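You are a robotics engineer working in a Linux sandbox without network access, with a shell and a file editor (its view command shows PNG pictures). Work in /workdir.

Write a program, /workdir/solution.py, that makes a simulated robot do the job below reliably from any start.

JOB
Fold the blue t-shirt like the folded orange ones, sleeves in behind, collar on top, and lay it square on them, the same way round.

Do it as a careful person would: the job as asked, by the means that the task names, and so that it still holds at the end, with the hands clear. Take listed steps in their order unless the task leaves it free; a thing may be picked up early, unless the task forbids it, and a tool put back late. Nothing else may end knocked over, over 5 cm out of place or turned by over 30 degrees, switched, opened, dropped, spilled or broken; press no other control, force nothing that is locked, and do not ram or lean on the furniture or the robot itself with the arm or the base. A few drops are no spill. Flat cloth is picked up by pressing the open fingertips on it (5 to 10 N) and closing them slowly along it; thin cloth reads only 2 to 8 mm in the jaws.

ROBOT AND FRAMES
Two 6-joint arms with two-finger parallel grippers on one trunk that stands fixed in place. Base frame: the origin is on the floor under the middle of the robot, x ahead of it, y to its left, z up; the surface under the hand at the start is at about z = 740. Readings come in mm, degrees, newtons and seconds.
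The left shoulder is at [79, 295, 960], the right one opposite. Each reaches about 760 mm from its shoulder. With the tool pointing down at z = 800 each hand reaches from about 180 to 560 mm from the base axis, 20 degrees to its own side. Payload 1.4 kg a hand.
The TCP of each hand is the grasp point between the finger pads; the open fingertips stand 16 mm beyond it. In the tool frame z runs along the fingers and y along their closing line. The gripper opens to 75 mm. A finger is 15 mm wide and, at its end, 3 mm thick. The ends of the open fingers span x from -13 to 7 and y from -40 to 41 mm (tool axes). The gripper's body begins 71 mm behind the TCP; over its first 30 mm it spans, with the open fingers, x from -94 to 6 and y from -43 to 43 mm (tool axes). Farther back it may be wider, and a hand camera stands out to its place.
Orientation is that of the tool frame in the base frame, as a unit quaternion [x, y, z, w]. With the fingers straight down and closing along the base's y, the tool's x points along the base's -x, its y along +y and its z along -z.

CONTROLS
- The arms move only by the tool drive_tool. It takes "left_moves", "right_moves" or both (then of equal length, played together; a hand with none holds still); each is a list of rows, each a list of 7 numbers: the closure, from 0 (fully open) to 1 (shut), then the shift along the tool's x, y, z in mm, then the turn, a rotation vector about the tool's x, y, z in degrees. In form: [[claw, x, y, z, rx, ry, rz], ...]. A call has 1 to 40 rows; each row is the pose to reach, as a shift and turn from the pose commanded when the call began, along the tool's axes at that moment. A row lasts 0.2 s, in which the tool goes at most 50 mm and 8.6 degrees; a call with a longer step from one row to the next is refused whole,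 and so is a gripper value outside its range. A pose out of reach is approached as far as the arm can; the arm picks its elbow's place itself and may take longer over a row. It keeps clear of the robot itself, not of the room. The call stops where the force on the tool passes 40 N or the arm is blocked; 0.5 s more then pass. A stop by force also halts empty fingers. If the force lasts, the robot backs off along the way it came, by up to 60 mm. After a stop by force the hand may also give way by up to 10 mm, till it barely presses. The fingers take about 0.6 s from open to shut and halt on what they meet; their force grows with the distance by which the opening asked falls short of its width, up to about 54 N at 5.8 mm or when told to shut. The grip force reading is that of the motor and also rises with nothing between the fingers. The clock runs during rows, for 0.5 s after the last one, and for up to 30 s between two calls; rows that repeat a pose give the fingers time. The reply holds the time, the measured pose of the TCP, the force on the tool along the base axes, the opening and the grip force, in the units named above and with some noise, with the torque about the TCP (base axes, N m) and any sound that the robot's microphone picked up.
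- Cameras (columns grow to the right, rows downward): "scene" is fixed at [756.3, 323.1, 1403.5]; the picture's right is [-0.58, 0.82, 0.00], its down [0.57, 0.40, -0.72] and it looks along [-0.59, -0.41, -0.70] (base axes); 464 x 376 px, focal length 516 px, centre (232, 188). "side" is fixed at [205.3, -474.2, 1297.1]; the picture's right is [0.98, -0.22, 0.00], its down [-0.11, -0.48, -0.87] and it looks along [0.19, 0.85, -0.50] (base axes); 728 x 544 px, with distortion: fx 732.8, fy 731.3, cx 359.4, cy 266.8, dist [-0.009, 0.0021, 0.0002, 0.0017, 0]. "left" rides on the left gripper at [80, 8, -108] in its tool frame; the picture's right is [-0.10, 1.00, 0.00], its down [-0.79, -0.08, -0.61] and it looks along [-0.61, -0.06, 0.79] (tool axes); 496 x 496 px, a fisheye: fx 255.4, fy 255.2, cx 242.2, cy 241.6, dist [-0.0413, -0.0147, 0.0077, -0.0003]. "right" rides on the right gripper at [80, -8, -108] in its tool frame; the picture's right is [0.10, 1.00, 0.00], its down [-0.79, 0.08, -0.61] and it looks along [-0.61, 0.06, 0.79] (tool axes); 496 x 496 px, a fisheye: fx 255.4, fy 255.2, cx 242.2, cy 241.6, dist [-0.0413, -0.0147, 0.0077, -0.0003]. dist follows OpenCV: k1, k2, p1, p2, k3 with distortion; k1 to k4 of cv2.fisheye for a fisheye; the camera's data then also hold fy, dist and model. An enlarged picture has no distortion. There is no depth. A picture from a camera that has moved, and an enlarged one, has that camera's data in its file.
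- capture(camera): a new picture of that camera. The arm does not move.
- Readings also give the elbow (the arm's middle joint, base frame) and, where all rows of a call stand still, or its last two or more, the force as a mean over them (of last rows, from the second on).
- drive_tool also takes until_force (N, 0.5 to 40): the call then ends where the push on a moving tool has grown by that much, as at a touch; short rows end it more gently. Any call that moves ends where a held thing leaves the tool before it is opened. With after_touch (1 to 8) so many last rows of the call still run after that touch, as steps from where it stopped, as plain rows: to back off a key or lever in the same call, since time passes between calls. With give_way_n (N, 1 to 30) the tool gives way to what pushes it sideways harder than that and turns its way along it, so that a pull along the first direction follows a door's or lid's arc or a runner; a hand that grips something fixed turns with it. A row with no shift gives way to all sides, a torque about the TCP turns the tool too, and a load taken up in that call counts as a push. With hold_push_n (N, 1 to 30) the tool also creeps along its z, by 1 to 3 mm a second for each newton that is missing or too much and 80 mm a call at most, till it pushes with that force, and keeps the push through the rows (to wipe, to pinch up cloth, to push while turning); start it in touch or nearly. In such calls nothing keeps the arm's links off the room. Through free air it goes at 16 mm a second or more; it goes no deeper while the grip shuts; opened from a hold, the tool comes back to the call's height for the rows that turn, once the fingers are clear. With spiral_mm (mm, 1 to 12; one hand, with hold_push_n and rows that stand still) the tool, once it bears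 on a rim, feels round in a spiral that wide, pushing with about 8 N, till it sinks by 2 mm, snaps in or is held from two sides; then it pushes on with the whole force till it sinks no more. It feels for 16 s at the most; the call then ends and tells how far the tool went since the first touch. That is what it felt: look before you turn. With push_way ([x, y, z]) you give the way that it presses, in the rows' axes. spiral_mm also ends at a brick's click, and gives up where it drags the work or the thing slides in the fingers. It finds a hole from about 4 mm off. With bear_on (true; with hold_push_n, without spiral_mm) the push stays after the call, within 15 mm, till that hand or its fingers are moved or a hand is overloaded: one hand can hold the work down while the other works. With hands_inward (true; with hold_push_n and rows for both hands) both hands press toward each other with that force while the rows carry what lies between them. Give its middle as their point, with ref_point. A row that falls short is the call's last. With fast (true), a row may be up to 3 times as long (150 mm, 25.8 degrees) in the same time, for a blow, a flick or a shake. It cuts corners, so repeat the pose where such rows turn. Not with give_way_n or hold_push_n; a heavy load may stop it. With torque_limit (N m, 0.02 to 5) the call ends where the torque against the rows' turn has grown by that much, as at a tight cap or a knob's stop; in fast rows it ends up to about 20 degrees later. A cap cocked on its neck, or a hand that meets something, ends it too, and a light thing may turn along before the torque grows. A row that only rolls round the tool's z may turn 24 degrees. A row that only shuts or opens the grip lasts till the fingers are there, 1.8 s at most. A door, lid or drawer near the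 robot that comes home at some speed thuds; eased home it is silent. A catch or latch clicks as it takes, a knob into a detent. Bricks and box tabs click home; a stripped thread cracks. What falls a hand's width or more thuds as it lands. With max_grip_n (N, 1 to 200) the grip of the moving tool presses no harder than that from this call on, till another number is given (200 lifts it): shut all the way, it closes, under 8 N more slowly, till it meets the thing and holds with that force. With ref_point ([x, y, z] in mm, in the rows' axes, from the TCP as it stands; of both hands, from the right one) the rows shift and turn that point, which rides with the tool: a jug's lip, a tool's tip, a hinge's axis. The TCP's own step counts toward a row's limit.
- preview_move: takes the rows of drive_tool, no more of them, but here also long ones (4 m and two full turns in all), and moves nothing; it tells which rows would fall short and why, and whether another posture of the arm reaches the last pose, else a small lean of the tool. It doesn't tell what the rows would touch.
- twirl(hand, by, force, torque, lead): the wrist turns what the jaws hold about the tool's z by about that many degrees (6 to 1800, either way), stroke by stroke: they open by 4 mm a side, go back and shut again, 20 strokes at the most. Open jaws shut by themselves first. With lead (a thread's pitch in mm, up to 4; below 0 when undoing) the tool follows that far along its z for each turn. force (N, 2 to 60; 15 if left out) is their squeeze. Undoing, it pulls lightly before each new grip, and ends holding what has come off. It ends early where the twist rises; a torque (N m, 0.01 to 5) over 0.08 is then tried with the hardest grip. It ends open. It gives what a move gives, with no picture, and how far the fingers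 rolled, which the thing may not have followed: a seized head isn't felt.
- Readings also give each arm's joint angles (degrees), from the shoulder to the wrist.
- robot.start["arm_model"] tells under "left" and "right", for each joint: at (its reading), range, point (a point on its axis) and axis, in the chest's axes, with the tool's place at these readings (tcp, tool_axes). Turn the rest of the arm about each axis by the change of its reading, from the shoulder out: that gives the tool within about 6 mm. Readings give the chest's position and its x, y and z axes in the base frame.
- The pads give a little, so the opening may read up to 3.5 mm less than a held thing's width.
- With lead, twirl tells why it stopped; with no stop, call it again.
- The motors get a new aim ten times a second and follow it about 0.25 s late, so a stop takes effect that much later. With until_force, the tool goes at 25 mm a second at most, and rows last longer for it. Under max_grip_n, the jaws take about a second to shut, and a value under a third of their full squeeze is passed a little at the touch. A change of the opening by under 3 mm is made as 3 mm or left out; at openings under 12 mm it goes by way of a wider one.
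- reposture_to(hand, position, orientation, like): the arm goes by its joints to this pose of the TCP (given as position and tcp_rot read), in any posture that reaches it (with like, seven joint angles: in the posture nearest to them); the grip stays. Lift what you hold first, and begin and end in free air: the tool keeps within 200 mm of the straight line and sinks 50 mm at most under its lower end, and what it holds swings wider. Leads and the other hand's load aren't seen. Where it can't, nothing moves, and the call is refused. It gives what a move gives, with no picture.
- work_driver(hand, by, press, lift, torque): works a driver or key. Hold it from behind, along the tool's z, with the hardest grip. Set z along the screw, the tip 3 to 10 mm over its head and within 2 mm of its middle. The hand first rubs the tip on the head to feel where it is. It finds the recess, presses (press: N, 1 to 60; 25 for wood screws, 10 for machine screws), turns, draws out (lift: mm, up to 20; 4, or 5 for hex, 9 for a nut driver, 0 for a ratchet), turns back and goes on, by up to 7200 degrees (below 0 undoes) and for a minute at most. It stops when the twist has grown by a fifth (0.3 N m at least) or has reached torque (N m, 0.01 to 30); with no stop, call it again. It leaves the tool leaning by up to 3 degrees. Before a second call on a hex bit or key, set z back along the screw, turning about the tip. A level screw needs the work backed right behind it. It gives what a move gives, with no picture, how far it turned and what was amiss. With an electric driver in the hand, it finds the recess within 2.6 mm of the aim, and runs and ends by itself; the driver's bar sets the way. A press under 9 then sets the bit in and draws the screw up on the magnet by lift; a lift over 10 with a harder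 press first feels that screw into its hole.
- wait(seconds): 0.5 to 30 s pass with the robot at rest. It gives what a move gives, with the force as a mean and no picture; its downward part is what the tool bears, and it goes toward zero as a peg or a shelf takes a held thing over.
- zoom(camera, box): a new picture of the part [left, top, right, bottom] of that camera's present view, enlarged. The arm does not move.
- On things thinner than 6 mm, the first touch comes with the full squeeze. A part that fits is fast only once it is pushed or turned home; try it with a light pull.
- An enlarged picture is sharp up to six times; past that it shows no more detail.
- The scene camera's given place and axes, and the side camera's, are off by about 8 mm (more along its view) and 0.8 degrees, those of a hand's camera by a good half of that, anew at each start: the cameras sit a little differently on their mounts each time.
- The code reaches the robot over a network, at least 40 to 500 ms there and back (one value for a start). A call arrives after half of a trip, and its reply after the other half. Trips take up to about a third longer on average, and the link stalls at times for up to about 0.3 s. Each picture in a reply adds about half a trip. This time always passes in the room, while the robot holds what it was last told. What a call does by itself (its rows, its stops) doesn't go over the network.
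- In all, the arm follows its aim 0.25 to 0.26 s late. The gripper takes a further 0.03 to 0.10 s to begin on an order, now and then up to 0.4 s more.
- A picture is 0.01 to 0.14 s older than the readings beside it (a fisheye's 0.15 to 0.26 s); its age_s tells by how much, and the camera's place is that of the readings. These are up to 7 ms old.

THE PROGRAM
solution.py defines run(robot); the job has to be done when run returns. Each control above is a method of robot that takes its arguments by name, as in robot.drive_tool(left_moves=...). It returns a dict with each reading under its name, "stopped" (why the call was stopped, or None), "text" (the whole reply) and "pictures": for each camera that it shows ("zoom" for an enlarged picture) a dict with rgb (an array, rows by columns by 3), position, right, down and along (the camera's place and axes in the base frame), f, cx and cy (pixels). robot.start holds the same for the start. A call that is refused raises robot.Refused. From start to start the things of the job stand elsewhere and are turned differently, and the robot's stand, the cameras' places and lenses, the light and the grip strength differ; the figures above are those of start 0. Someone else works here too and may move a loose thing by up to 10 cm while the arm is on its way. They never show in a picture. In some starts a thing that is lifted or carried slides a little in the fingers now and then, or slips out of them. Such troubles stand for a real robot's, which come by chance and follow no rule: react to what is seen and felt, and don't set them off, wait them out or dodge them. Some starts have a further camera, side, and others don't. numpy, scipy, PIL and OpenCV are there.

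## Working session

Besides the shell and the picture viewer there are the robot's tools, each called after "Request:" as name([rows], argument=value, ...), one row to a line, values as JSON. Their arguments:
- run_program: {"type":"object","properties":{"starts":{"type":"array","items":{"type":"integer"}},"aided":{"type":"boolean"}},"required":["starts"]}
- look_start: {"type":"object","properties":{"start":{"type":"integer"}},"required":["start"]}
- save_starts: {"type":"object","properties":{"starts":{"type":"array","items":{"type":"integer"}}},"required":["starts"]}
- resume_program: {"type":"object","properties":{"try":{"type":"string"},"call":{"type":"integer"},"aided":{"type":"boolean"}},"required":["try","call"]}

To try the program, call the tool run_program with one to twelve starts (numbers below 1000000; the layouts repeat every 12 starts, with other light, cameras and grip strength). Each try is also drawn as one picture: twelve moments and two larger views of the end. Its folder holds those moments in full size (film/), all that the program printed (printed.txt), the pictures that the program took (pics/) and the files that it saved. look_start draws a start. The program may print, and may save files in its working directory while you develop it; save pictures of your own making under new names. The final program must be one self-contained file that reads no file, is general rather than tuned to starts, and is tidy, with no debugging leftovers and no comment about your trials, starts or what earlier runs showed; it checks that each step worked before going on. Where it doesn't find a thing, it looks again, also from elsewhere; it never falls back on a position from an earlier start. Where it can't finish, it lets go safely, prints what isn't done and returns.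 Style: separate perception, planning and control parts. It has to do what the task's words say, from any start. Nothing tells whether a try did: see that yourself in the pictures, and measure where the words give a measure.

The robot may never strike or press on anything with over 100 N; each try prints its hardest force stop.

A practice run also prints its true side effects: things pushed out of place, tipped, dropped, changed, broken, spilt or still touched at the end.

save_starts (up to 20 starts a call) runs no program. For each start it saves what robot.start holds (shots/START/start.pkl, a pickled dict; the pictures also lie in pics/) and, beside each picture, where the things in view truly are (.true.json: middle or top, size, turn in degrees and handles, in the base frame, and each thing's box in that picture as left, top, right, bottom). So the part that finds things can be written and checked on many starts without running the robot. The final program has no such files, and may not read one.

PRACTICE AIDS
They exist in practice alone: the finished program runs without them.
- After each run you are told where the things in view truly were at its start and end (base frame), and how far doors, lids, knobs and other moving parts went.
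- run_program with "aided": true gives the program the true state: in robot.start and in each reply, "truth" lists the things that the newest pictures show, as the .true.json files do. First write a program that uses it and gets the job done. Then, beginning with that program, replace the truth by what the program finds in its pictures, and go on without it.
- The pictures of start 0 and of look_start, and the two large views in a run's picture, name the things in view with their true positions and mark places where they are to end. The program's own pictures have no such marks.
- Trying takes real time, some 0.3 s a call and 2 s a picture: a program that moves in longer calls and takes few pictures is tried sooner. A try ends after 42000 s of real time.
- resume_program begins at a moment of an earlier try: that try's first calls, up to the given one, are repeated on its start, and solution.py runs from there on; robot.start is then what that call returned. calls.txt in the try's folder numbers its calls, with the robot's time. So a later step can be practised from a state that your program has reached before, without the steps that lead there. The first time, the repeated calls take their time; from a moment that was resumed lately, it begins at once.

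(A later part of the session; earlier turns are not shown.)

View /tmp/m.png

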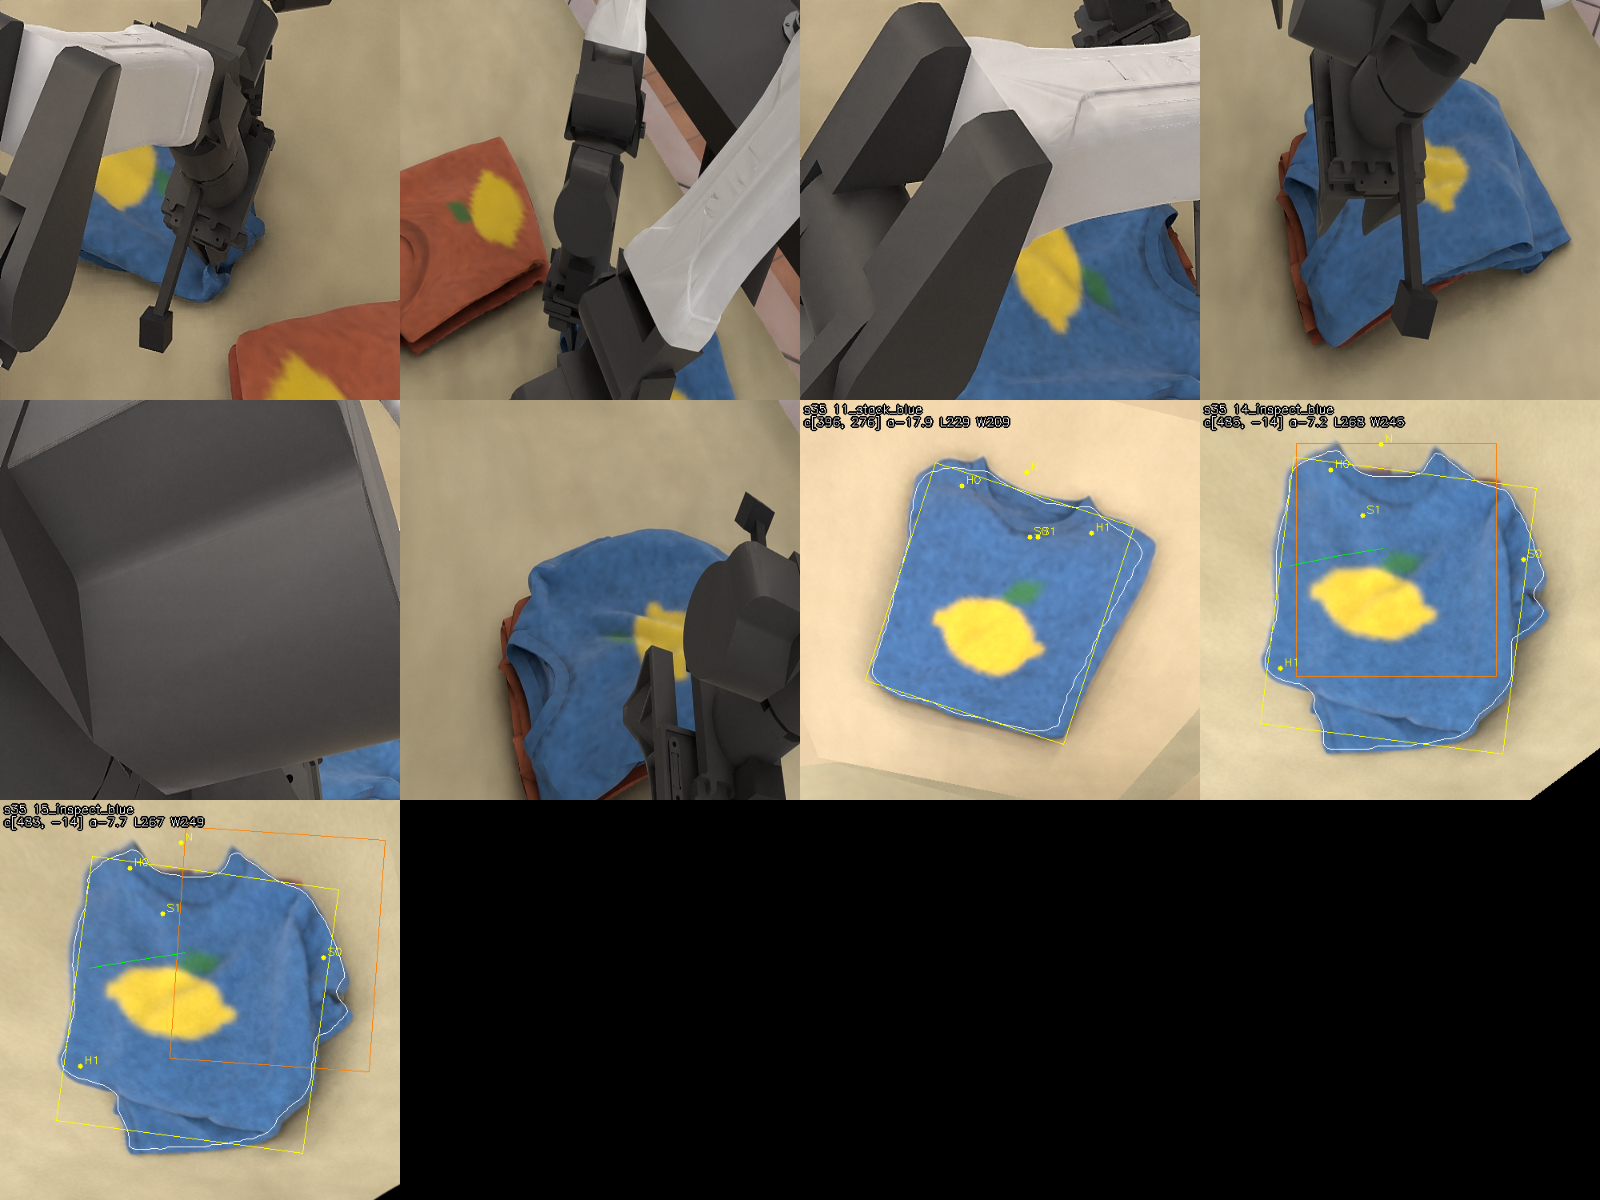

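```bash
cd /workdir; wc -l src/*.py; cat src/a_base.py src/b_vision.py
```

```text
  175 src/a_base.py
  297 src/b_vision.py
  110 src/c_survey.py
  107 src/c_tshirt.py
  276 src/d_plan.py
  223 src/e_legs.py
  467 src/f_steps.py
   97 src/g_control.py
  267 src/h_job.py
 2019 total
"""Fold the blue t-shirt like the orange ones and lay it square on their pile."""
import contextlib
import functools
import itertools
from dataclasses import dataclass, replace

import cv2
import numpy as np
from scipy import ndimage, sparse
from scipy.optimize import least_squares
from scipy.sparse.linalg import spsolve
from scipy.spatial.transform import Rotation

# Lengths are in mm and angles in degrees, in the base frame, unless said otherwise.
HANDS = ("left", "right")
SIDE = {"left": 1.0, "right": -1.0}
OTHER = {"left": "right", "right": "left"}
TABLE_Z = 740.0


class Failure(Exception):
    """A step of the job could not be done."""


# ======================================================================================
# Geometry and the arm's kinematics
# ======================================================================================

def unit(v):
    v = np.asarray(v, float)
    return v / np.maximum(np.linalg.norm(v, axis=-1, keepdims=True), 1e-9)


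def norm(v):
    return np.linalg.norm(v, axis=-1)


def heading(angle):
    return np.stack([np.cos(np.radians(angle)), np.sin(np.radians(angle))], -1)


def bearing(v):
    v = np.asarray(v)
    return np.degrees(np.arctan2(v[..., 1], v[..., 0]))


def wrap(angle, period=360.0):
    return (angle + period / 2) % period - period / 2


def left_of(v):
    return np.stack([-v[..., 1], v[..., 0]], -1)


def at_height(xy, height):
    """The points that lie `height` above the table at xy."""
    xy = np.asarray(xy, float)
    return np.stack(np.broadcast_arrays(xy[..., 0], xy[..., 1], TABLE_Z + height), -1)


def rot_about(axis, angle):
    i, j = (axis + 1) % 3, (axis + 2) % 3
    matrix = np.zeros(np.shape(angle) + (3, 3))
    matrix[..., axis, axis] = 1.0
    matrix[..., i, i] = matrix[..., j, j] = np.cos(np.radians(angle))
    matrix[..., j, i] = np.sin(np.radians(angle))
    matrix[..., i, j] = -matrix[..., j, i]
    return matrix


rot_x, rot_y, rot_z = (functools.partial(rot_about, axis) for axis in range(3))


def rot_vector(vector):
    return cv2.Rodrigues(np.radians(np.asarray(vector, float)))[0]


def turn_between(first, second):
    """Rotation vector from one orientation to another, in the axes of the first."""
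    return Rotation.from_matrix(first.T @ second).as_rotvec(degrees=True)


TOOL_DOWN = np.diag([-1.0, 1.0, -1.0])
FINGERTIP, OPENING = 16.0, 75.0
LINKS = np.array([[20.0, 0, 0], [0, 0, 264.0], [245.0, 0, 60.0], [0, 0, -74.0], [44.0, 0, 166.3 + FINGERTIP]])
JOINT_LOW = np.array([-148.0, -88.0, 33.0, -88.0, 2.0, -118.0])
JOINT_HIGH = np.array([173.0, 118.0, 175.0, 88.0, 178.0, 118.0])
JOINT_STIFFNESS = np.array([80.0, 80.0, 80.0, 10.0, 10.0, 10.0])  # N m per radian

# A hand's pose is six numbers: the fingertips' place, then `yaw`, `tilt` and `lean`. The fingers
# slope by `tilt` toward `yaw` and close across it; with no `lean` both tips are equally high.
YAW, TILT, LEAN = 3, 4, 5


def shoulder(hand):
    return np.array([60.0, 300.0 * SIDE[hand], 960.0])


def axes_of(pose):
    return rot_z(pose[..., YAW]) @ rot_x(pose[..., LEAN]) @ rot_y(-pose[..., TILT]) @ TOOL_DOWN


def outward(hand, places):
    return bearing(np.asarray(places)[..., :2] - shoulder(hand)[:2])


def natural_yaw(hand, place, yaw, limit=180.0):
    """The yaw, give or take full turns, that is nearest to the way the arm points, and at most `limit` off it."""
    return outward(hand, place) + np.clip(wrap(yaw - outward(hand, place)), -limit, limit)


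def pose_at(hand, q):
    tip, axes = tool_frame(hand, q)
    yaw, lean, tilt = Rotation.from_matrix(axes @ TOOL_DOWN).as_euler("ZXY", degrees=True)
    return np.r_[tip, natural_yaw(hand, tip, yaw), -tilt, lean]


def arm_chain(hand, q):
    """Places of shoulder, elbow, forearm end, wrist and fingertips, and the axes of the links that end there."""
    q = np.moveaxis(q, -1, 0)
    axes = [rot_z(-SIDE[hand] * q[0])]
    for angle in (q[1], q[2] - 90, q[3] - 90):
        axes.append(axes[-1] @ rot_y(angle))
    axes.append(axes[-1] @ rot_x(SIDE[hand] * (q[4] - 90)) @ rot_z(SIDE[hand] * q[5]) @ TOOL_DOWN)
    axes = np.stack(axes, -3)
    return shoulder(hand) + np.cumsum((axes @ LINKS[..., None])[..., 0], -2), axes


def tool_frame(hand, q):
    points, axes = arm_chain(hand, q)
    return points[..., -1, :], axes[..., -1, :, :]


def joints_for(hand, pose):
    """Joint angles that give these poses; where the arm is too short, its elbow is overstretched."""
    axes = axes_of(pose)
    wrist = pose[..., :3] - axes @ LINKS[4] - shoulder(hand)
    azimuth = bearing(wrist)
    m = rot_z(-azimuth) @ axes @ TOOL_DOWN
    pitch = np.arctan2(m[..., 0, 2], m[..., 2, 2])
    out = norm(wrist[..., :2]) - LINKS[0, 0] - LINKS[3, 2] * np.sin(pitch)
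    up = wrist[..., 2] - LINKS[3, 2] * np.cos(pitch)
    upper_arm, forearm = norm(LINKS[1:3])
    cosine = (out ** 2 + up ** 2 - upper_arm ** 2 - forearm ** 2) / (2 * upper_arm * forearm)
    bend = np.arccos(np.clip(cosine, -1, 0.99)) - np.clip(2 * (cosine - 0.99), 0, 1.5)
    lean = np.arctan2(out, up) - np.arctan2(forearm * np.sin(bend), upper_arm + forearm * np.cos(bend))
    elbow = bend + np.arctan2(LINKS[2, 2], LINKS[2, 0])
    swing, roll = -np.arcsin(np.clip(m[..., 1, 2], -1, 1)), np.arctan2(m[..., 1, 0], m[..., 1, 1])
    q = np.degrees(np.stack([-np.radians(azimuth), lean, elbow, pitch - lean - elbow, swing, roll], -1))
    return wrap(q * [SIDE[hand], 1, 1, 1, SIDE[hand], SIDE[hand]] + [0, 0, 0, 180, 90, 0])


def joint_margins(q):
    """How many degrees each joint keeps from its ends, and the elbow from being stretched."""
    return np.minimum(q - JOINT_LOW, JOINT_HIGH - q)


def bent_joints(hand, q, offsets):
    """Where the links stand when the motors read q: off by `offsets` and sagging a little."""
    points, _ = arm_chain(hand, q)
    out = (points - shoulder(hand))[:, :2] @ heading(-SIDE[hand] * q[0])
    wrist_load = out[3:].mean()
    sag = [0.0, 0.5e-3 * (out[1] + 2 * wrist_load - 3 * out[0]),
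           0.7e-3 * (wrist_load - out[1]), 2.0e-3 * (wrist_load - out[2]), 0.0, 0.0]
    return q + offsets + sag


def yielding(hand, q, push):
    """By how much the soft joints must be overdriven for the fingertips to push down with `push` (N)."""
    points, axes = arm_chain(hand, q)
    pitch = axes[..., 0, :, 1]
    turns = np.stack([0 * pitch, pitch, pitch, pitch, SIDE[hand] * axes[..., 3, :, 0],
                      -SIDE[hand] * axes[..., 4, :, 2]], -2)
    levers = points[..., 4:, :] - points[..., [0, 0, 1, 2, 3, 3], :]
    return np.degrees((np.cross(levers, [0, 0, -push]) * turns).sum(-1) / 1000.0 / JOINT_STIFFNESS)


# ======================================================================================
# Perception: cameras, colours and the calibration of the arms on the table's edges
# ======================================================================================

class Picture:
    """A picture of a hand's camera with its lens and the joint readings at which it was taken."""

    def __init__(self, hand, data, joints):
        self.hand, self.joints = hand, joints
        self.rgb = np.asarray(data["rgb"])
        self.centre = np.array([data["cx"], data["cy"]])
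        self.focal = np.array([data["f"], data.get("fy", data["f"])])
        self.fisheye = np.asarray(data["dist"]) if data.get("model") == "fisheye" else None
        self.position = self.axes = None
        self.colour = cv2.GaussianBlur(self.rgb.astype(np.float32), (0, 0), 0.8) + 2.0
        logs = np.log(self.colour)
        self.red_green = logs[..., 0] - logs[..., 1]
        self.green_blue = logs[..., 1] - logs[..., 2]
        self.brightness = self.colour.mean(2)

    def _stretch(self, angle):
        return 1 + sum(k * angle ** (2 * i + 2) for i, k in enumerate(self.fisheye))

    def camera_rays(self, pixels):
        xy = (np.asarray(pixels, float) + 0.5 - self.centre) / self.focal
        if self.fisheye is None:
            return unit(np.concatenate([xy, np.ones_like(xy[..., :1])], -1))
        radius = angle = norm(xy)[..., None]
        for _ in range(6):
            angle = radius / self._stretch(angle)
        return np.concatenate([unit(xy) * np.sin(angle), np.cos(angle)], -1)

    def rays(self, pixels):
        return self.camera_rays(pixels) @ self.axes.T

    def project(self, points):
        """Pixels of these points; far outside the picture for points behind the lens."""
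        local = (np.asarray(points, float) - self.position) @ self.axes
        angle = np.minimum(np.arctan2(norm(local[..., :2]), local[..., 2]), 1.4)[..., None]
        radius = np.tan(angle) if self.fisheye is None else angle * self._stretch(angle)
        return unit(local[..., :2]) * radius * self.focal + self.centre - 0.5

    def on_plane(self, pixels, z):
        rays = self.rays(pixels)
        reach = (z - self.position[2]) / np.minimum(rays[..., 2:], -1e-3)
        return (self.position + rays * reach)[..., :2]

    def box_around(self, points, margin=14):
        """The square part of the picture that shows these points."""
        pixels, size = self.project(points), min(self.rgb.shape[:2]) - 1
        low, high = pixels.min(0) - margin, pixels.max(0) + margin
        half = np.clip((high - low).max(), 90, size) / 2
        middle = np.clip((low + high) / 2, half, size - half)
        return [int(v) for v in (*(middle - half), *(middle + half))]

    def blue(self):
        return (self.red_green + self.green_blue < -0.42) & (self.red_green < -0.2)

    def orange(self):
        return (self.red_green > 0.3) & (self.green_blue < 0.7) & (self.brightness > 25)

    def yellow(self):
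        return (self.green_blue > 0.75) & (self.red_green > -0.05) & (self.red_green < 0.45)

    def to_blurred_edge(self, mask):
        """The mask, widened to where its colour has half faded into that around it."""
        inside, around = shrink(mask, 3), grow(mask, 9) & ~grow(mask, 5)
        if not inside.any() or not around.any():
            return mask
        tint = self.colour[..., 2] - self.colour[..., 0]
        own, other = np.median(tint[inside]), np.median(tint[around])
        return mask | (grow(hulls(mask), 4) & (abs(tint - own) < abs(tint - other)))

    def print_on(self, cloth):
        """The yellow and green print, where it borders on this cloth and lies within its bounds."""
        green = (self.red_green < -0.2) & (self.green_blue > 0.05) & (self.brightness > 35)
        labels, _ = ndimage.label(grow(shrink(self.yellow() | green, 1), 3))
        return np.isin(labels, labels[(labels > 0) & grow(shrink(cloth, 2), 9)]) & hulls(grow(shrink(cloth, 1), 3))

    def robot(self):
        grey = (abs(self.red_green) < 0.16) & (abs(self.green_blue) < 0.14)
        return (grey & (self.brightness < 105)) | (self.brightness < 16)

    def white(self):
        return (abs(self.red_green) < 0.1) & (abs(self.green_blue) < 0.09)

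    def table(self):
        """The largest smooth patch of the table's colour."""
        beige = ((self.green_blue > 0.13) & (self.green_blue < 0.5) & (self.red_green > -0.08)
                 & (self.red_green < 0.22) & (self.brightness > 85))
        core = largest_patch(shrink(beige, 4))
        if core.sum() < 1500:
            return np.zeros_like(core)
        logs = np.log(self.colour)
        slope = np.sqrt((cv2.Sobel(logs, -1, 1, 0) ** 2 + cv2.Sobel(logs, -1, 0, 1) ** 2).sum(2)) / 8
        alike = ((abs(self.red_green - np.median(self.red_green[core])) < 0.07)
                 & (abs(self.green_blue - np.median(self.green_blue[core])) < 0.11)
                 & (self.brightness > 0.6 * np.median(self.brightness[core])) & (slope < 0.035))
        return largest_patch(grow(shrink(alike, 2), 2))


def disc(radius):
    return cv2.getStructuringElement(cv2.MORPH_ELLIPSE, (2 * radius + 1, 2 * radius + 1))


def grow(mask, radius):
    return cv2.dilate(mask.astype(np.uint8), disc(radius)) > 0


def shrink(mask, radius):
    return cv2.erode(mask.astype(np.uint8), disc(radius)) > 0


def largest_patch(mask):
    count, labels, stats, _ = cv2.connectedComponentsWithStats(mask.astype(np.uint8), connectivity=4)
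    if count < 2:
        return np.zeros(mask.shape, bool)
    return labels == 1 + np.argmax(stats[1:, cv2.CC_STAT_AREA])


def hulls(mask):
    """The mask with each patch filled out to its convex hull."""
    image = mask.astype(np.uint8)
    for contour in cv2.findContours(image.copy(), cv2.RETR_EXTERNAL, cv2.CHAIN_APPROX_SIMPLE)[0]:
        cv2.fillConvexPoly(image, cv2.convexHull(contour), 1)
    return image > 0


def outer_contour(mask):
    """The longest outer contour of a mask as (column, row) pairs; empty if there is none."""
    contours, _ = cv2.findContours(mask.astype(np.uint8), cv2.RETR_EXTERNAL, cv2.CHAIN_APPROX_NONE)
    return max(contours, key=len)[:, 0].astype(float) if contours else np.zeros((0, 2))


def sample(image, pixels):
    """Values of an image at fractional (column, row) pixels, given as a two-dimensional array."""
    return cv2.remap(image.astype(np.float32), pixels.astype(np.float32), None, cv2.INTER_LINEAR)


def table_edge_rays(picture):
    """Rays, in the camera's axes, to the places where the table top meets the room."""
    outline = outer_contour(picture.table())
    if len(outline) < 50:
        return np.zeros((0, 3))
    outline = ndimage.gaussian_filter1d(outline, 3, axis=0, mode="wrap")
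    outward = left_of(unit(np.roll(outline, -3, 0) - np.roll(outline, 3, 0)))[::5]
    steps = np.arange(-4, 8.01, 0.25)
    probes = outline[::5, None] + outward[:, None] * steps[:, None]
    profile = sample(picture.colour, probes)
    change = norm(profile[:, 4:] - profile[:, :-4])
    best = change.argmax(1)
    edge = probes[np.arange(len(best)), best + 2]
    in_front = grow(shrink(picture.robot(), 1), 7) | grow(shrink(picture.blue() | picture.orange(), 2), 14)
    size = np.array(picture.rgb.shape[1::-1])
    good = ((change.max(1) > 5) & (best > 2) & (best < 40) & (sample(in_front, edge[None])[0] == 0)
            & (edge.min(1) > 6) & ((size - edge).min(1) > 7))
    return picture.camera_rays(edge[good])


@dataclass
class Rectangle:
    """A level rectangle, or many of one size: `length` runs along `angle`, `width` across it."""
    centre: np.ndarray
    angle: float
    length: float
    width: float

    @property
    def along(self):
        return heading(self.angle)

    def point(self, along, across):
        return self.centre + along * self.along + across * left_of(self.along)

    def local(self, points):
        offsets = np.asarray(points)[..., :2] - self.centre
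        return np.stack([(offsets * axis).sum(-1) for axis in (self.along, left_of(self.along))], -1)

    def corners(self):
        return np.array([self.point(i * self.length / 2, j * self.width / 2)
                         for i, j in ((-1, -1), (1, -1), (1, 1), (-1, 1))])

    def outside(self, points):
        """How far points lie outside the rectangle; negative inside."""
        over = abs(self.local(points)) - [self.length / 2, self.width / 2]
        return norm(np.maximum(over, 0)) + np.minimum(over.max(-1), 0)

    def pick(self, index):
        return replace(self, centre=self.centre[index], angle=self.angle[index])

    def carried(self, old, new):
        """This rectangle after the move that took another from `old` to `new`."""
        return replace(self, centre=new.point(*old.local(self.centre)), angle=self.angle + wrap(new.angle - old.angle))

    def facing(self, way):
        """The same rectangle, with its length along the side that points most nearly this way."""
        quarters = int(round(wrap(bearing(way) - self.angle) / 90))
        sides = (self.width, self.length) if quarters % 2 else (self.length, self.width)
        return Rectangle(self.centre, wrap(self.angle + 90 * quarters), *sides)

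    @classmethod
    def around(cls, points):
        centre, (length, width), angle = cv2.minAreaRect(np.asarray(points, np.float32))
        return cls(np.array(centre, float), angle, length, width)


class Calibration:
    """Each arm's joint offsets and camera seat, fitted so that all pictures agree on the table."""

    SPREAD = np.array([1.0, 0.5, 0.5, 2.5, 2.5, 2.5, 2.5, 2.5, 2.5, 0.35, 0.35, 0.35])

    def __init__(self, start):
        self.errors = {hand: np.zeros(12) for hand in HANDS}
        self.table = None
        self.sightings = []
        self.mounts = {}
        for hand in HANDS:
            data = start["pictures"][hand]
            axes = Rotation.from_quat(start[hand + "_tcp_rot"]).as_matrix()
            lens = Rotation.from_matrix(np.stack([data["right"], data["down"], data["along"]], 1))
            seat = axes.T @ (data["position"] - np.array(start[hand + "_position"])) - [0, 0, FINGERTIP]
            self.mounts[hand] = seat, axes.T @ lens.as_matrix()

    def true_pose(self, hand, readings):
        return pose_at(hand, bent_joints(hand, readings, self.errors[hand][:6]))

    def readings_for(self, hand, joints):
        """The motor readings at which the links truly stand at these joint angles."""
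        return 2 * joints - bent_joints(hand, joints, self.errors[hand][:6])

    def camera_pose(self, hand, readings, errors=None):
        errors = self.errors[hand] if errors is None else errors
        position, axes = tool_frame(hand, bent_joints(hand, readings, errors[:6]))
        seat, lens = self.mounts[hand]
        return position + axes @ (seat + errors[6:9]), axes @ lens @ rot_vector(errors[9:])

    def locate(self, picture):
        picture.position, picture.axes = self.camera_pose(picture.hand, picture.joints)
        return picture

    def fit(self, pictures):
        """Fit anew with these pictures added; returns the share of edge points that agree."""
        self.sightings += [(p.hand, p.joints, table_edge_rays(p)) for p in pictures]
        table = self.table or self._rough_table(pictures)
        spread = np.tile(self.SPREAD, 2)
        x = np.r_[table.centre, table.angle, table.length, table.width, *self.errors.values()]
        for tolerance in (1.0,) if self.table else (20.0, 6.0, 2.0, 1.0):
            def residuals(x):
                miss = self._misses(x) / tolerance
                return np.r_[0.4 * np.sign(miss) * np.sqrt(np.log1p(miss ** 2)), x[5:] / spread]
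            x = least_squares(residuals, x, x_scale=np.r_[10, 10, 1, 10, 10, spread], max_nfev=10).x
        self.table = Rectangle(x[:2], *x[2:5])
        self.errors = {"left": x[5:17], "right": x[17:]}
        return np.mean(abs(self._misses(x)) < 2.0)

    def _rough_table(self, pictures):
        grid = Grid((-900, -1400), (1500, 1400), 10.0)
        votes = sum(grid.warp(self.locate(p), p.table(), TABLE_Z) for p in pictures)
        outline = outer_contour(largest_patch(shrink(votes > 1.5, 2)))
        if len(outline) < 50:
            raise Failure("the table was not found")
        return Rectangle.around(grid.to_world(outline))

    def _misses(self, x):
        """By how many pixels each edge point misses the table's outline under the guess x."""
        corners = np.c_[Rectangle(x[:2], *x[2:5]).corners(), np.full(4, TABLE_Z)]
        misses = []
        for hand, joints, rays in self.sightings:
            position, axes = self.camera_pose(hand, joints, x[5:17] if hand == "left" else x[17:])
            towards = corners - position
            normals = unit(np.cross(np.roll(towards, -1, 0), towards))
            misses.append(255.0 * (rays @ (normals @ axes).T).min(1))
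        return np.concatenate(misses)


class Grid:
    """A map of the table from above: columns run along x, rows along y."""

    def __init__(self, low, high, cell):
        self.low, self.cell = np.array(low, float), cell
        columns, rows = np.ceil((np.array(high) - self.low) / cell).astype(int)
        self.shape = (rows, columns)
        self.points = self.to_world(np.stack(np.meshgrid(np.arange(columns), np.arange(rows)), -1))

    def to_world(self, cells):
        return self.low + self.cell * np.asarray(cells, float)

    def to_cells(self, points):
        return (np.asarray(points, float) - self.low) / self.cell

    def pixels(self, picture, z):
        return picture.project(np.dstack([self.points, np.full(self.shape, z)]))

    def warp(self, picture, image, z):
        return sample(image, self.pixels(picture, z))
```

```bash
cd /workdir; cat src/c_survey.py src/c_tshirt.py
```

```text
# ======================================================================================
# Perception: garments seen from above
# ======================================================================================

CELL = 2.5
PILE_HEIGHT = 41.0
# Heights above the table between which a garment's edge is widest.
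FLAT, FOLDED, PILED, STACKED = (5.0,), (6.0, 14.0), (12.0, 32.0), (PILE_HEIGHT + 6.0, PILE_HEIGHT + 14.0)


def resample(loop, step):
    """Points at even steps along a closed outline."""
    loop = np.vstack([loop, loop[:1]])
    length = np.r_[0.0, np.cumsum(norm(np.diff(loop, axis=0)))]
    places = np.linspace(0, length[-1], max(int(length[-1] / step), 8), endpoint=False)
    return np.stack([np.interp(places, length, loop[:, k]) for k in range(2)], 1)


def polygon_area(loop):
    return 0.5 * (left_of(loop) * np.roll(loop, -1, 0)).sum()


class Shape:
    """A patch on a grid that tells how far any point lies outside it; negative inside."""

    def __init__(self, grid, mask):
        self.grid = grid
        self.distance = grid.cell * np.where(mask, 0.5 - ndimage.distance_transform_edt(mask),
                                             ndimage.distance_transform_edt(~mask) - 0.5)

    def outside(self, points):
        cells = self.grid.to_cells(np.reshape(points, (-1, 2)))
        found = ndimage.map_coordinates(self.distance, cells.T[::-1], order=1, mode="nearest")
        return found.reshape(np.shape(points)[:-1])

    def stretch(self, point, way):
        """From where to where the line through `point` runs over the patch; nothing if it misses."""
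        steps = np.arange(-650.0, 650.0)
        inside = steps[self.outside(point + steps[:, None] * way) < 0]
        return inside[[0, -1]] if len(inside) else np.zeros(2)


@dataclass
class Corner:
    """A place where the cloth's outline juts out."""
    tip: np.ndarray
    inward: np.ndarray
    sharpness: float


class Survey:
    """What several pictures together show of the garment of one colour."""

    def __init__(self, pictures, table, colour, heights):
        corners = table.corners()
        self.grid = grid = Grid(np.maximum(corners.min(0) - 60, [-250, -1100]),
                                np.minimum(corners.max(0) + 60, [1100, 1100]), CELL)
        covered, bare, yellow = np.zeros((3, *grid.shape))
        for picture in pictures:
            cloth = colour(picture)
            printed = picture.print_on(cloth)
            cloth = ndimage.binary_fill_holes(shrink(grow(picture.to_blurred_edge(cloth) | printed, 3), 3))
            hidden = grow(shrink((picture.robot() | picture.white()) & ~cloth, 2), 4)
            for height in heights:
                pixels = grid.pixels(picture, TABLE_Z + height)
                covered += sample(cloth, pixels) > 0.5
                bare += sample(~cloth & ~hidden, pixels) > 0.5
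            yellow += sample(printed, pixels) > 0.5
        mask = (covered > 0) & (bare == 0) & (table.outside(grid.points) < (50 if heights == FLAT else 0))
        self._describe(ndimage.binary_fill_holes(largest_patch(grow(shrink(mask, 1), 1))), yellow > 0)
        self.cut_off = (grow(self.mask, 2) & (covered + bare == 0)).sum() > 20

    def _describe(self, mask, yellow):
        self.mask, printed = mask, mask & yellow
        self.area, self.print_area = mask.sum() * CELL ** 2, printed.sum() * CELL ** 2
        self.print_centre = self.grid.points[printed].mean(0) if printed.any() else None
        self.found = self.area > 8000
        if self.found:
            outline = self.grid.to_world(outer_contour(mask))
            outline = resample(ndimage.gaussian_filter1d(outline, 1.0, axis=0, mode="wrap"), 4.0)
            self.outline = outline if polygon_area(outline) > 0 else outline[::-1]
            self.centre = self.grid.points[mask].mean(0)
            self.shape = Shape(self.grid, mask)

    @property
    def face_up(self):
        return self.print_area > 2500

    def corners(self, span=10):
        ahead = unit(np.roll(self.outline, -span, 0) - self.outline)
        behind = unit(self.outline - np.roll(self.outline, span, 0))
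        turn = np.degrees(np.arctan2((left_of(behind) * ahead).sum(1), (behind * ahead).sum(1)))
        peaks = (turn > 30) & (turn == ndimage.maximum_filter1d(turn, 2 * span - 3, mode="wrap"))
        return [Corner(self.outline[i], unit(ahead[i] - behind[i]), turn[i]) for i in np.nonzero(peaks)[0]]

    def box(self, up):
        """The rectangle that follows the outline most closely, its length running toward `up`."""
        rough = Rectangle.around(self.outline).facing(up)
        x = least_squares(lambda x: Rectangle(x[:2], *x[2:]).outside(self.outline),
                          np.r_[rough.centre, rough.angle, rough.length - 5, rough.width - 5],
                          loss="soft_l1", f_scale=3.0).x
        return Rectangle(x[:2], *x[2:])

    def frame(self, up):
        """That rectangle, drawn out to the tips of the collar."""
        box = self.box(up)
        low, high = -box.length / 2, box.local(self.outline)[:, 0].max()
        return Rectangle(box.point((low + high) / 2, 0), box.angle, high - low, box.width)


# The shirt spread out, in its own axes: u runs across it, v from the hem to the collar.
HEM_CORNER, ARMPIT, CUFF, SLEEVE_TIP = (171.0, 0.0), (171.0, 278.0), (207.0, 288.0), (257.0, 363.0)
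SHOULDER, COLLAR_SIDE, NAPE, PRINT = (163.0, 424.0), (52.0, 467.0), (30.0, 455.0), (0.0, 305.0)
HALF_SHIRT = np.array([HEM_CORNER, ARMPIT, CUFF, SLEEVE_TIP, SHOULDER, COLLAR_SIDE, NAPE])
SHIRT = np.vstack([HALF_SHIRT, HALF_SHIRT[::-1] * [-1, 1]])
SHIRT_MIDDLE = np.array([0.0, 240.0])


def filled(grid, *polygons):
    image = np.zeros(grid.shape, np.uint8)
    for polygon in polygons:
        cv2.fillPoly(image, [np.round(grid.to_cells(polygon) * 16).astype(np.int32)], 1, shift=4)
    return image > 0


@dataclass
class Spread:
    """The shirt lying flat, its middle at `origin` and its collar toward `angle`."""
    origin: np.ndarray
    angle: float
    score: float = 0.0

    @property
    def up(self):
        return heading(self.angle)

    @property
    def across(self):
        return -left_of(self.up)

    def on_table(self, own):
        return self.origin + (np.asarray(own, float) - SHIRT_MIDDLE) @ np.array([self.across, self.up])

    def own(self, points):
        return SHIRT_MIDDLE + (points - self.origin) @ np.array([self.across, self.up]).T


SHIRT_GRID = Grid((-600, -400), (600, 900), CELL)


def fit_spread(survey):
    """The flat shirt that covers the cloth and shares the most of its outline."""
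    shirt = Shape(SHIRT_GRID, filled(SHIRT_GRID, SHIRT))
    rim, outline = resample(SHIRT, 10.0), survey.outline[::3]
    field, stamp = Grid(survey.centre - 560, survey.centre + 560, 8.0), Grid((-340, -340), (348, 348), 8.0)
    distance = survey.shape.outside(field.points)
    near, edge = np.exp(-(distance / 12) ** 2).astype(np.float32), (abs(distance) < 4).astype(np.float32)
    guesses = []
    for angle in range(0, 360, 5):
        beyond = shirt.outside(Spread(np.zeros(2), angle).own(stamp.points))
        gain = cv2.matchTemplate(near, (abs(beyond) < 4).astype(np.float32), cv2.TM_CCORR)
        loss = cv2.matchTemplate(edge, np.clip(beyond / 20 - 0.5, 0, 1.5).astype(np.float32), cv2.TM_CCORR)
        _, score, _, cell = cv2.minMaxLoc(gain - loss)
        guesses.append(Spread(field.to_world(cell) + 340, angle, score))
    scores = np.array([guess.score for guess in guesses])
    peaks = [g for g, top in zip(guesses, ndimage.maximum_filter1d(scores, 5, mode="wrap")) if g.score == top]

    def misses(x):
        spread = Spread(x[:2], x[2])
        return survey.shape.outside(spread.on_table(rim)), np.maximum(shirt.outside(spread.own(outline)), 0)

    fits = []
    for guess in sorted(peaks, key=lambda guess: -guess.score)[:6]:
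        x = least_squares(lambda x: np.concatenate(misses(x)), np.r_[guess.origin, guess.angle], loss="arctan",
                          f_scale=9.0, x_scale=[4, 4, 1], max_nfev=20).x
        off_rim, uncovered = misses(x)
        spread = Spread(x[:2], x[2], 10.0 * np.exp(-(off_rim / 8) ** 2).sum()
                        - 12.0 * np.clip(uncovered / 20 - 0.5, 0, 1.5).sum())
        if survey.print_area > 2000:
            spread.score -= 6.0 * np.clip(norm(spread.on_table(PRINT) - survey.print_centre) - 25, 0, 80)
        fits.append(spread)
    return max(fits, key=lambda spread: spread.score)


def top_edge(u):
    return np.interp(abs(u), *np.array([NAPE, COLLAR_SIDE, SHOULDER, SLEEVE_TIP]).T)


class Lie:
    """How the shirt lies: the flat shirt that fits it best, and where the cloth falls short of that."""

    def __init__(self, survey):
        self.survey, self.spread = survey, fit_spread(survey)
        self.known = self.spread.score > 400

    def miss(self, own):
        """How far these points of the flat shirt lie outside the cloth."""
        return self.survey.shape.outside(self.spread.on_table(own))

    def line(self, hem, top):
        """Where the line from u = `hem` on the hem to u = `top` on the top edge truly ends, and how far off."""
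        ends = self.spread.on_table([(hem, 0.0), (top, top_edge(top))])
        way = unit(ends[1] - ends[0])
        found = ends[0] + self.survey.shape.stretch(ends[0], way)[:, None] * way
        return found, norm(found - ends)

    def wing(self, side):
        """The share of the sleeve and flank on this side that lies spread out."""
        wing = SHIRT_GRID.points[filled(SHIRT_GRID, SHIRT) & (side * SHIRT_GRID.points[..., 0] > 115)]
        return np.mean(self.miss(wing[::7]) < 5)

    def panel_flaw(self, low, high):
        """By how much the hem or the top edge is out of place between u = `low` and u = `high`."""
        u = np.linspace(low, high, 25)
        return max(np.percentile(abs(self.miss(np.c_[u, v])), 90) for v in (0 * u, top_edge(u)))
```

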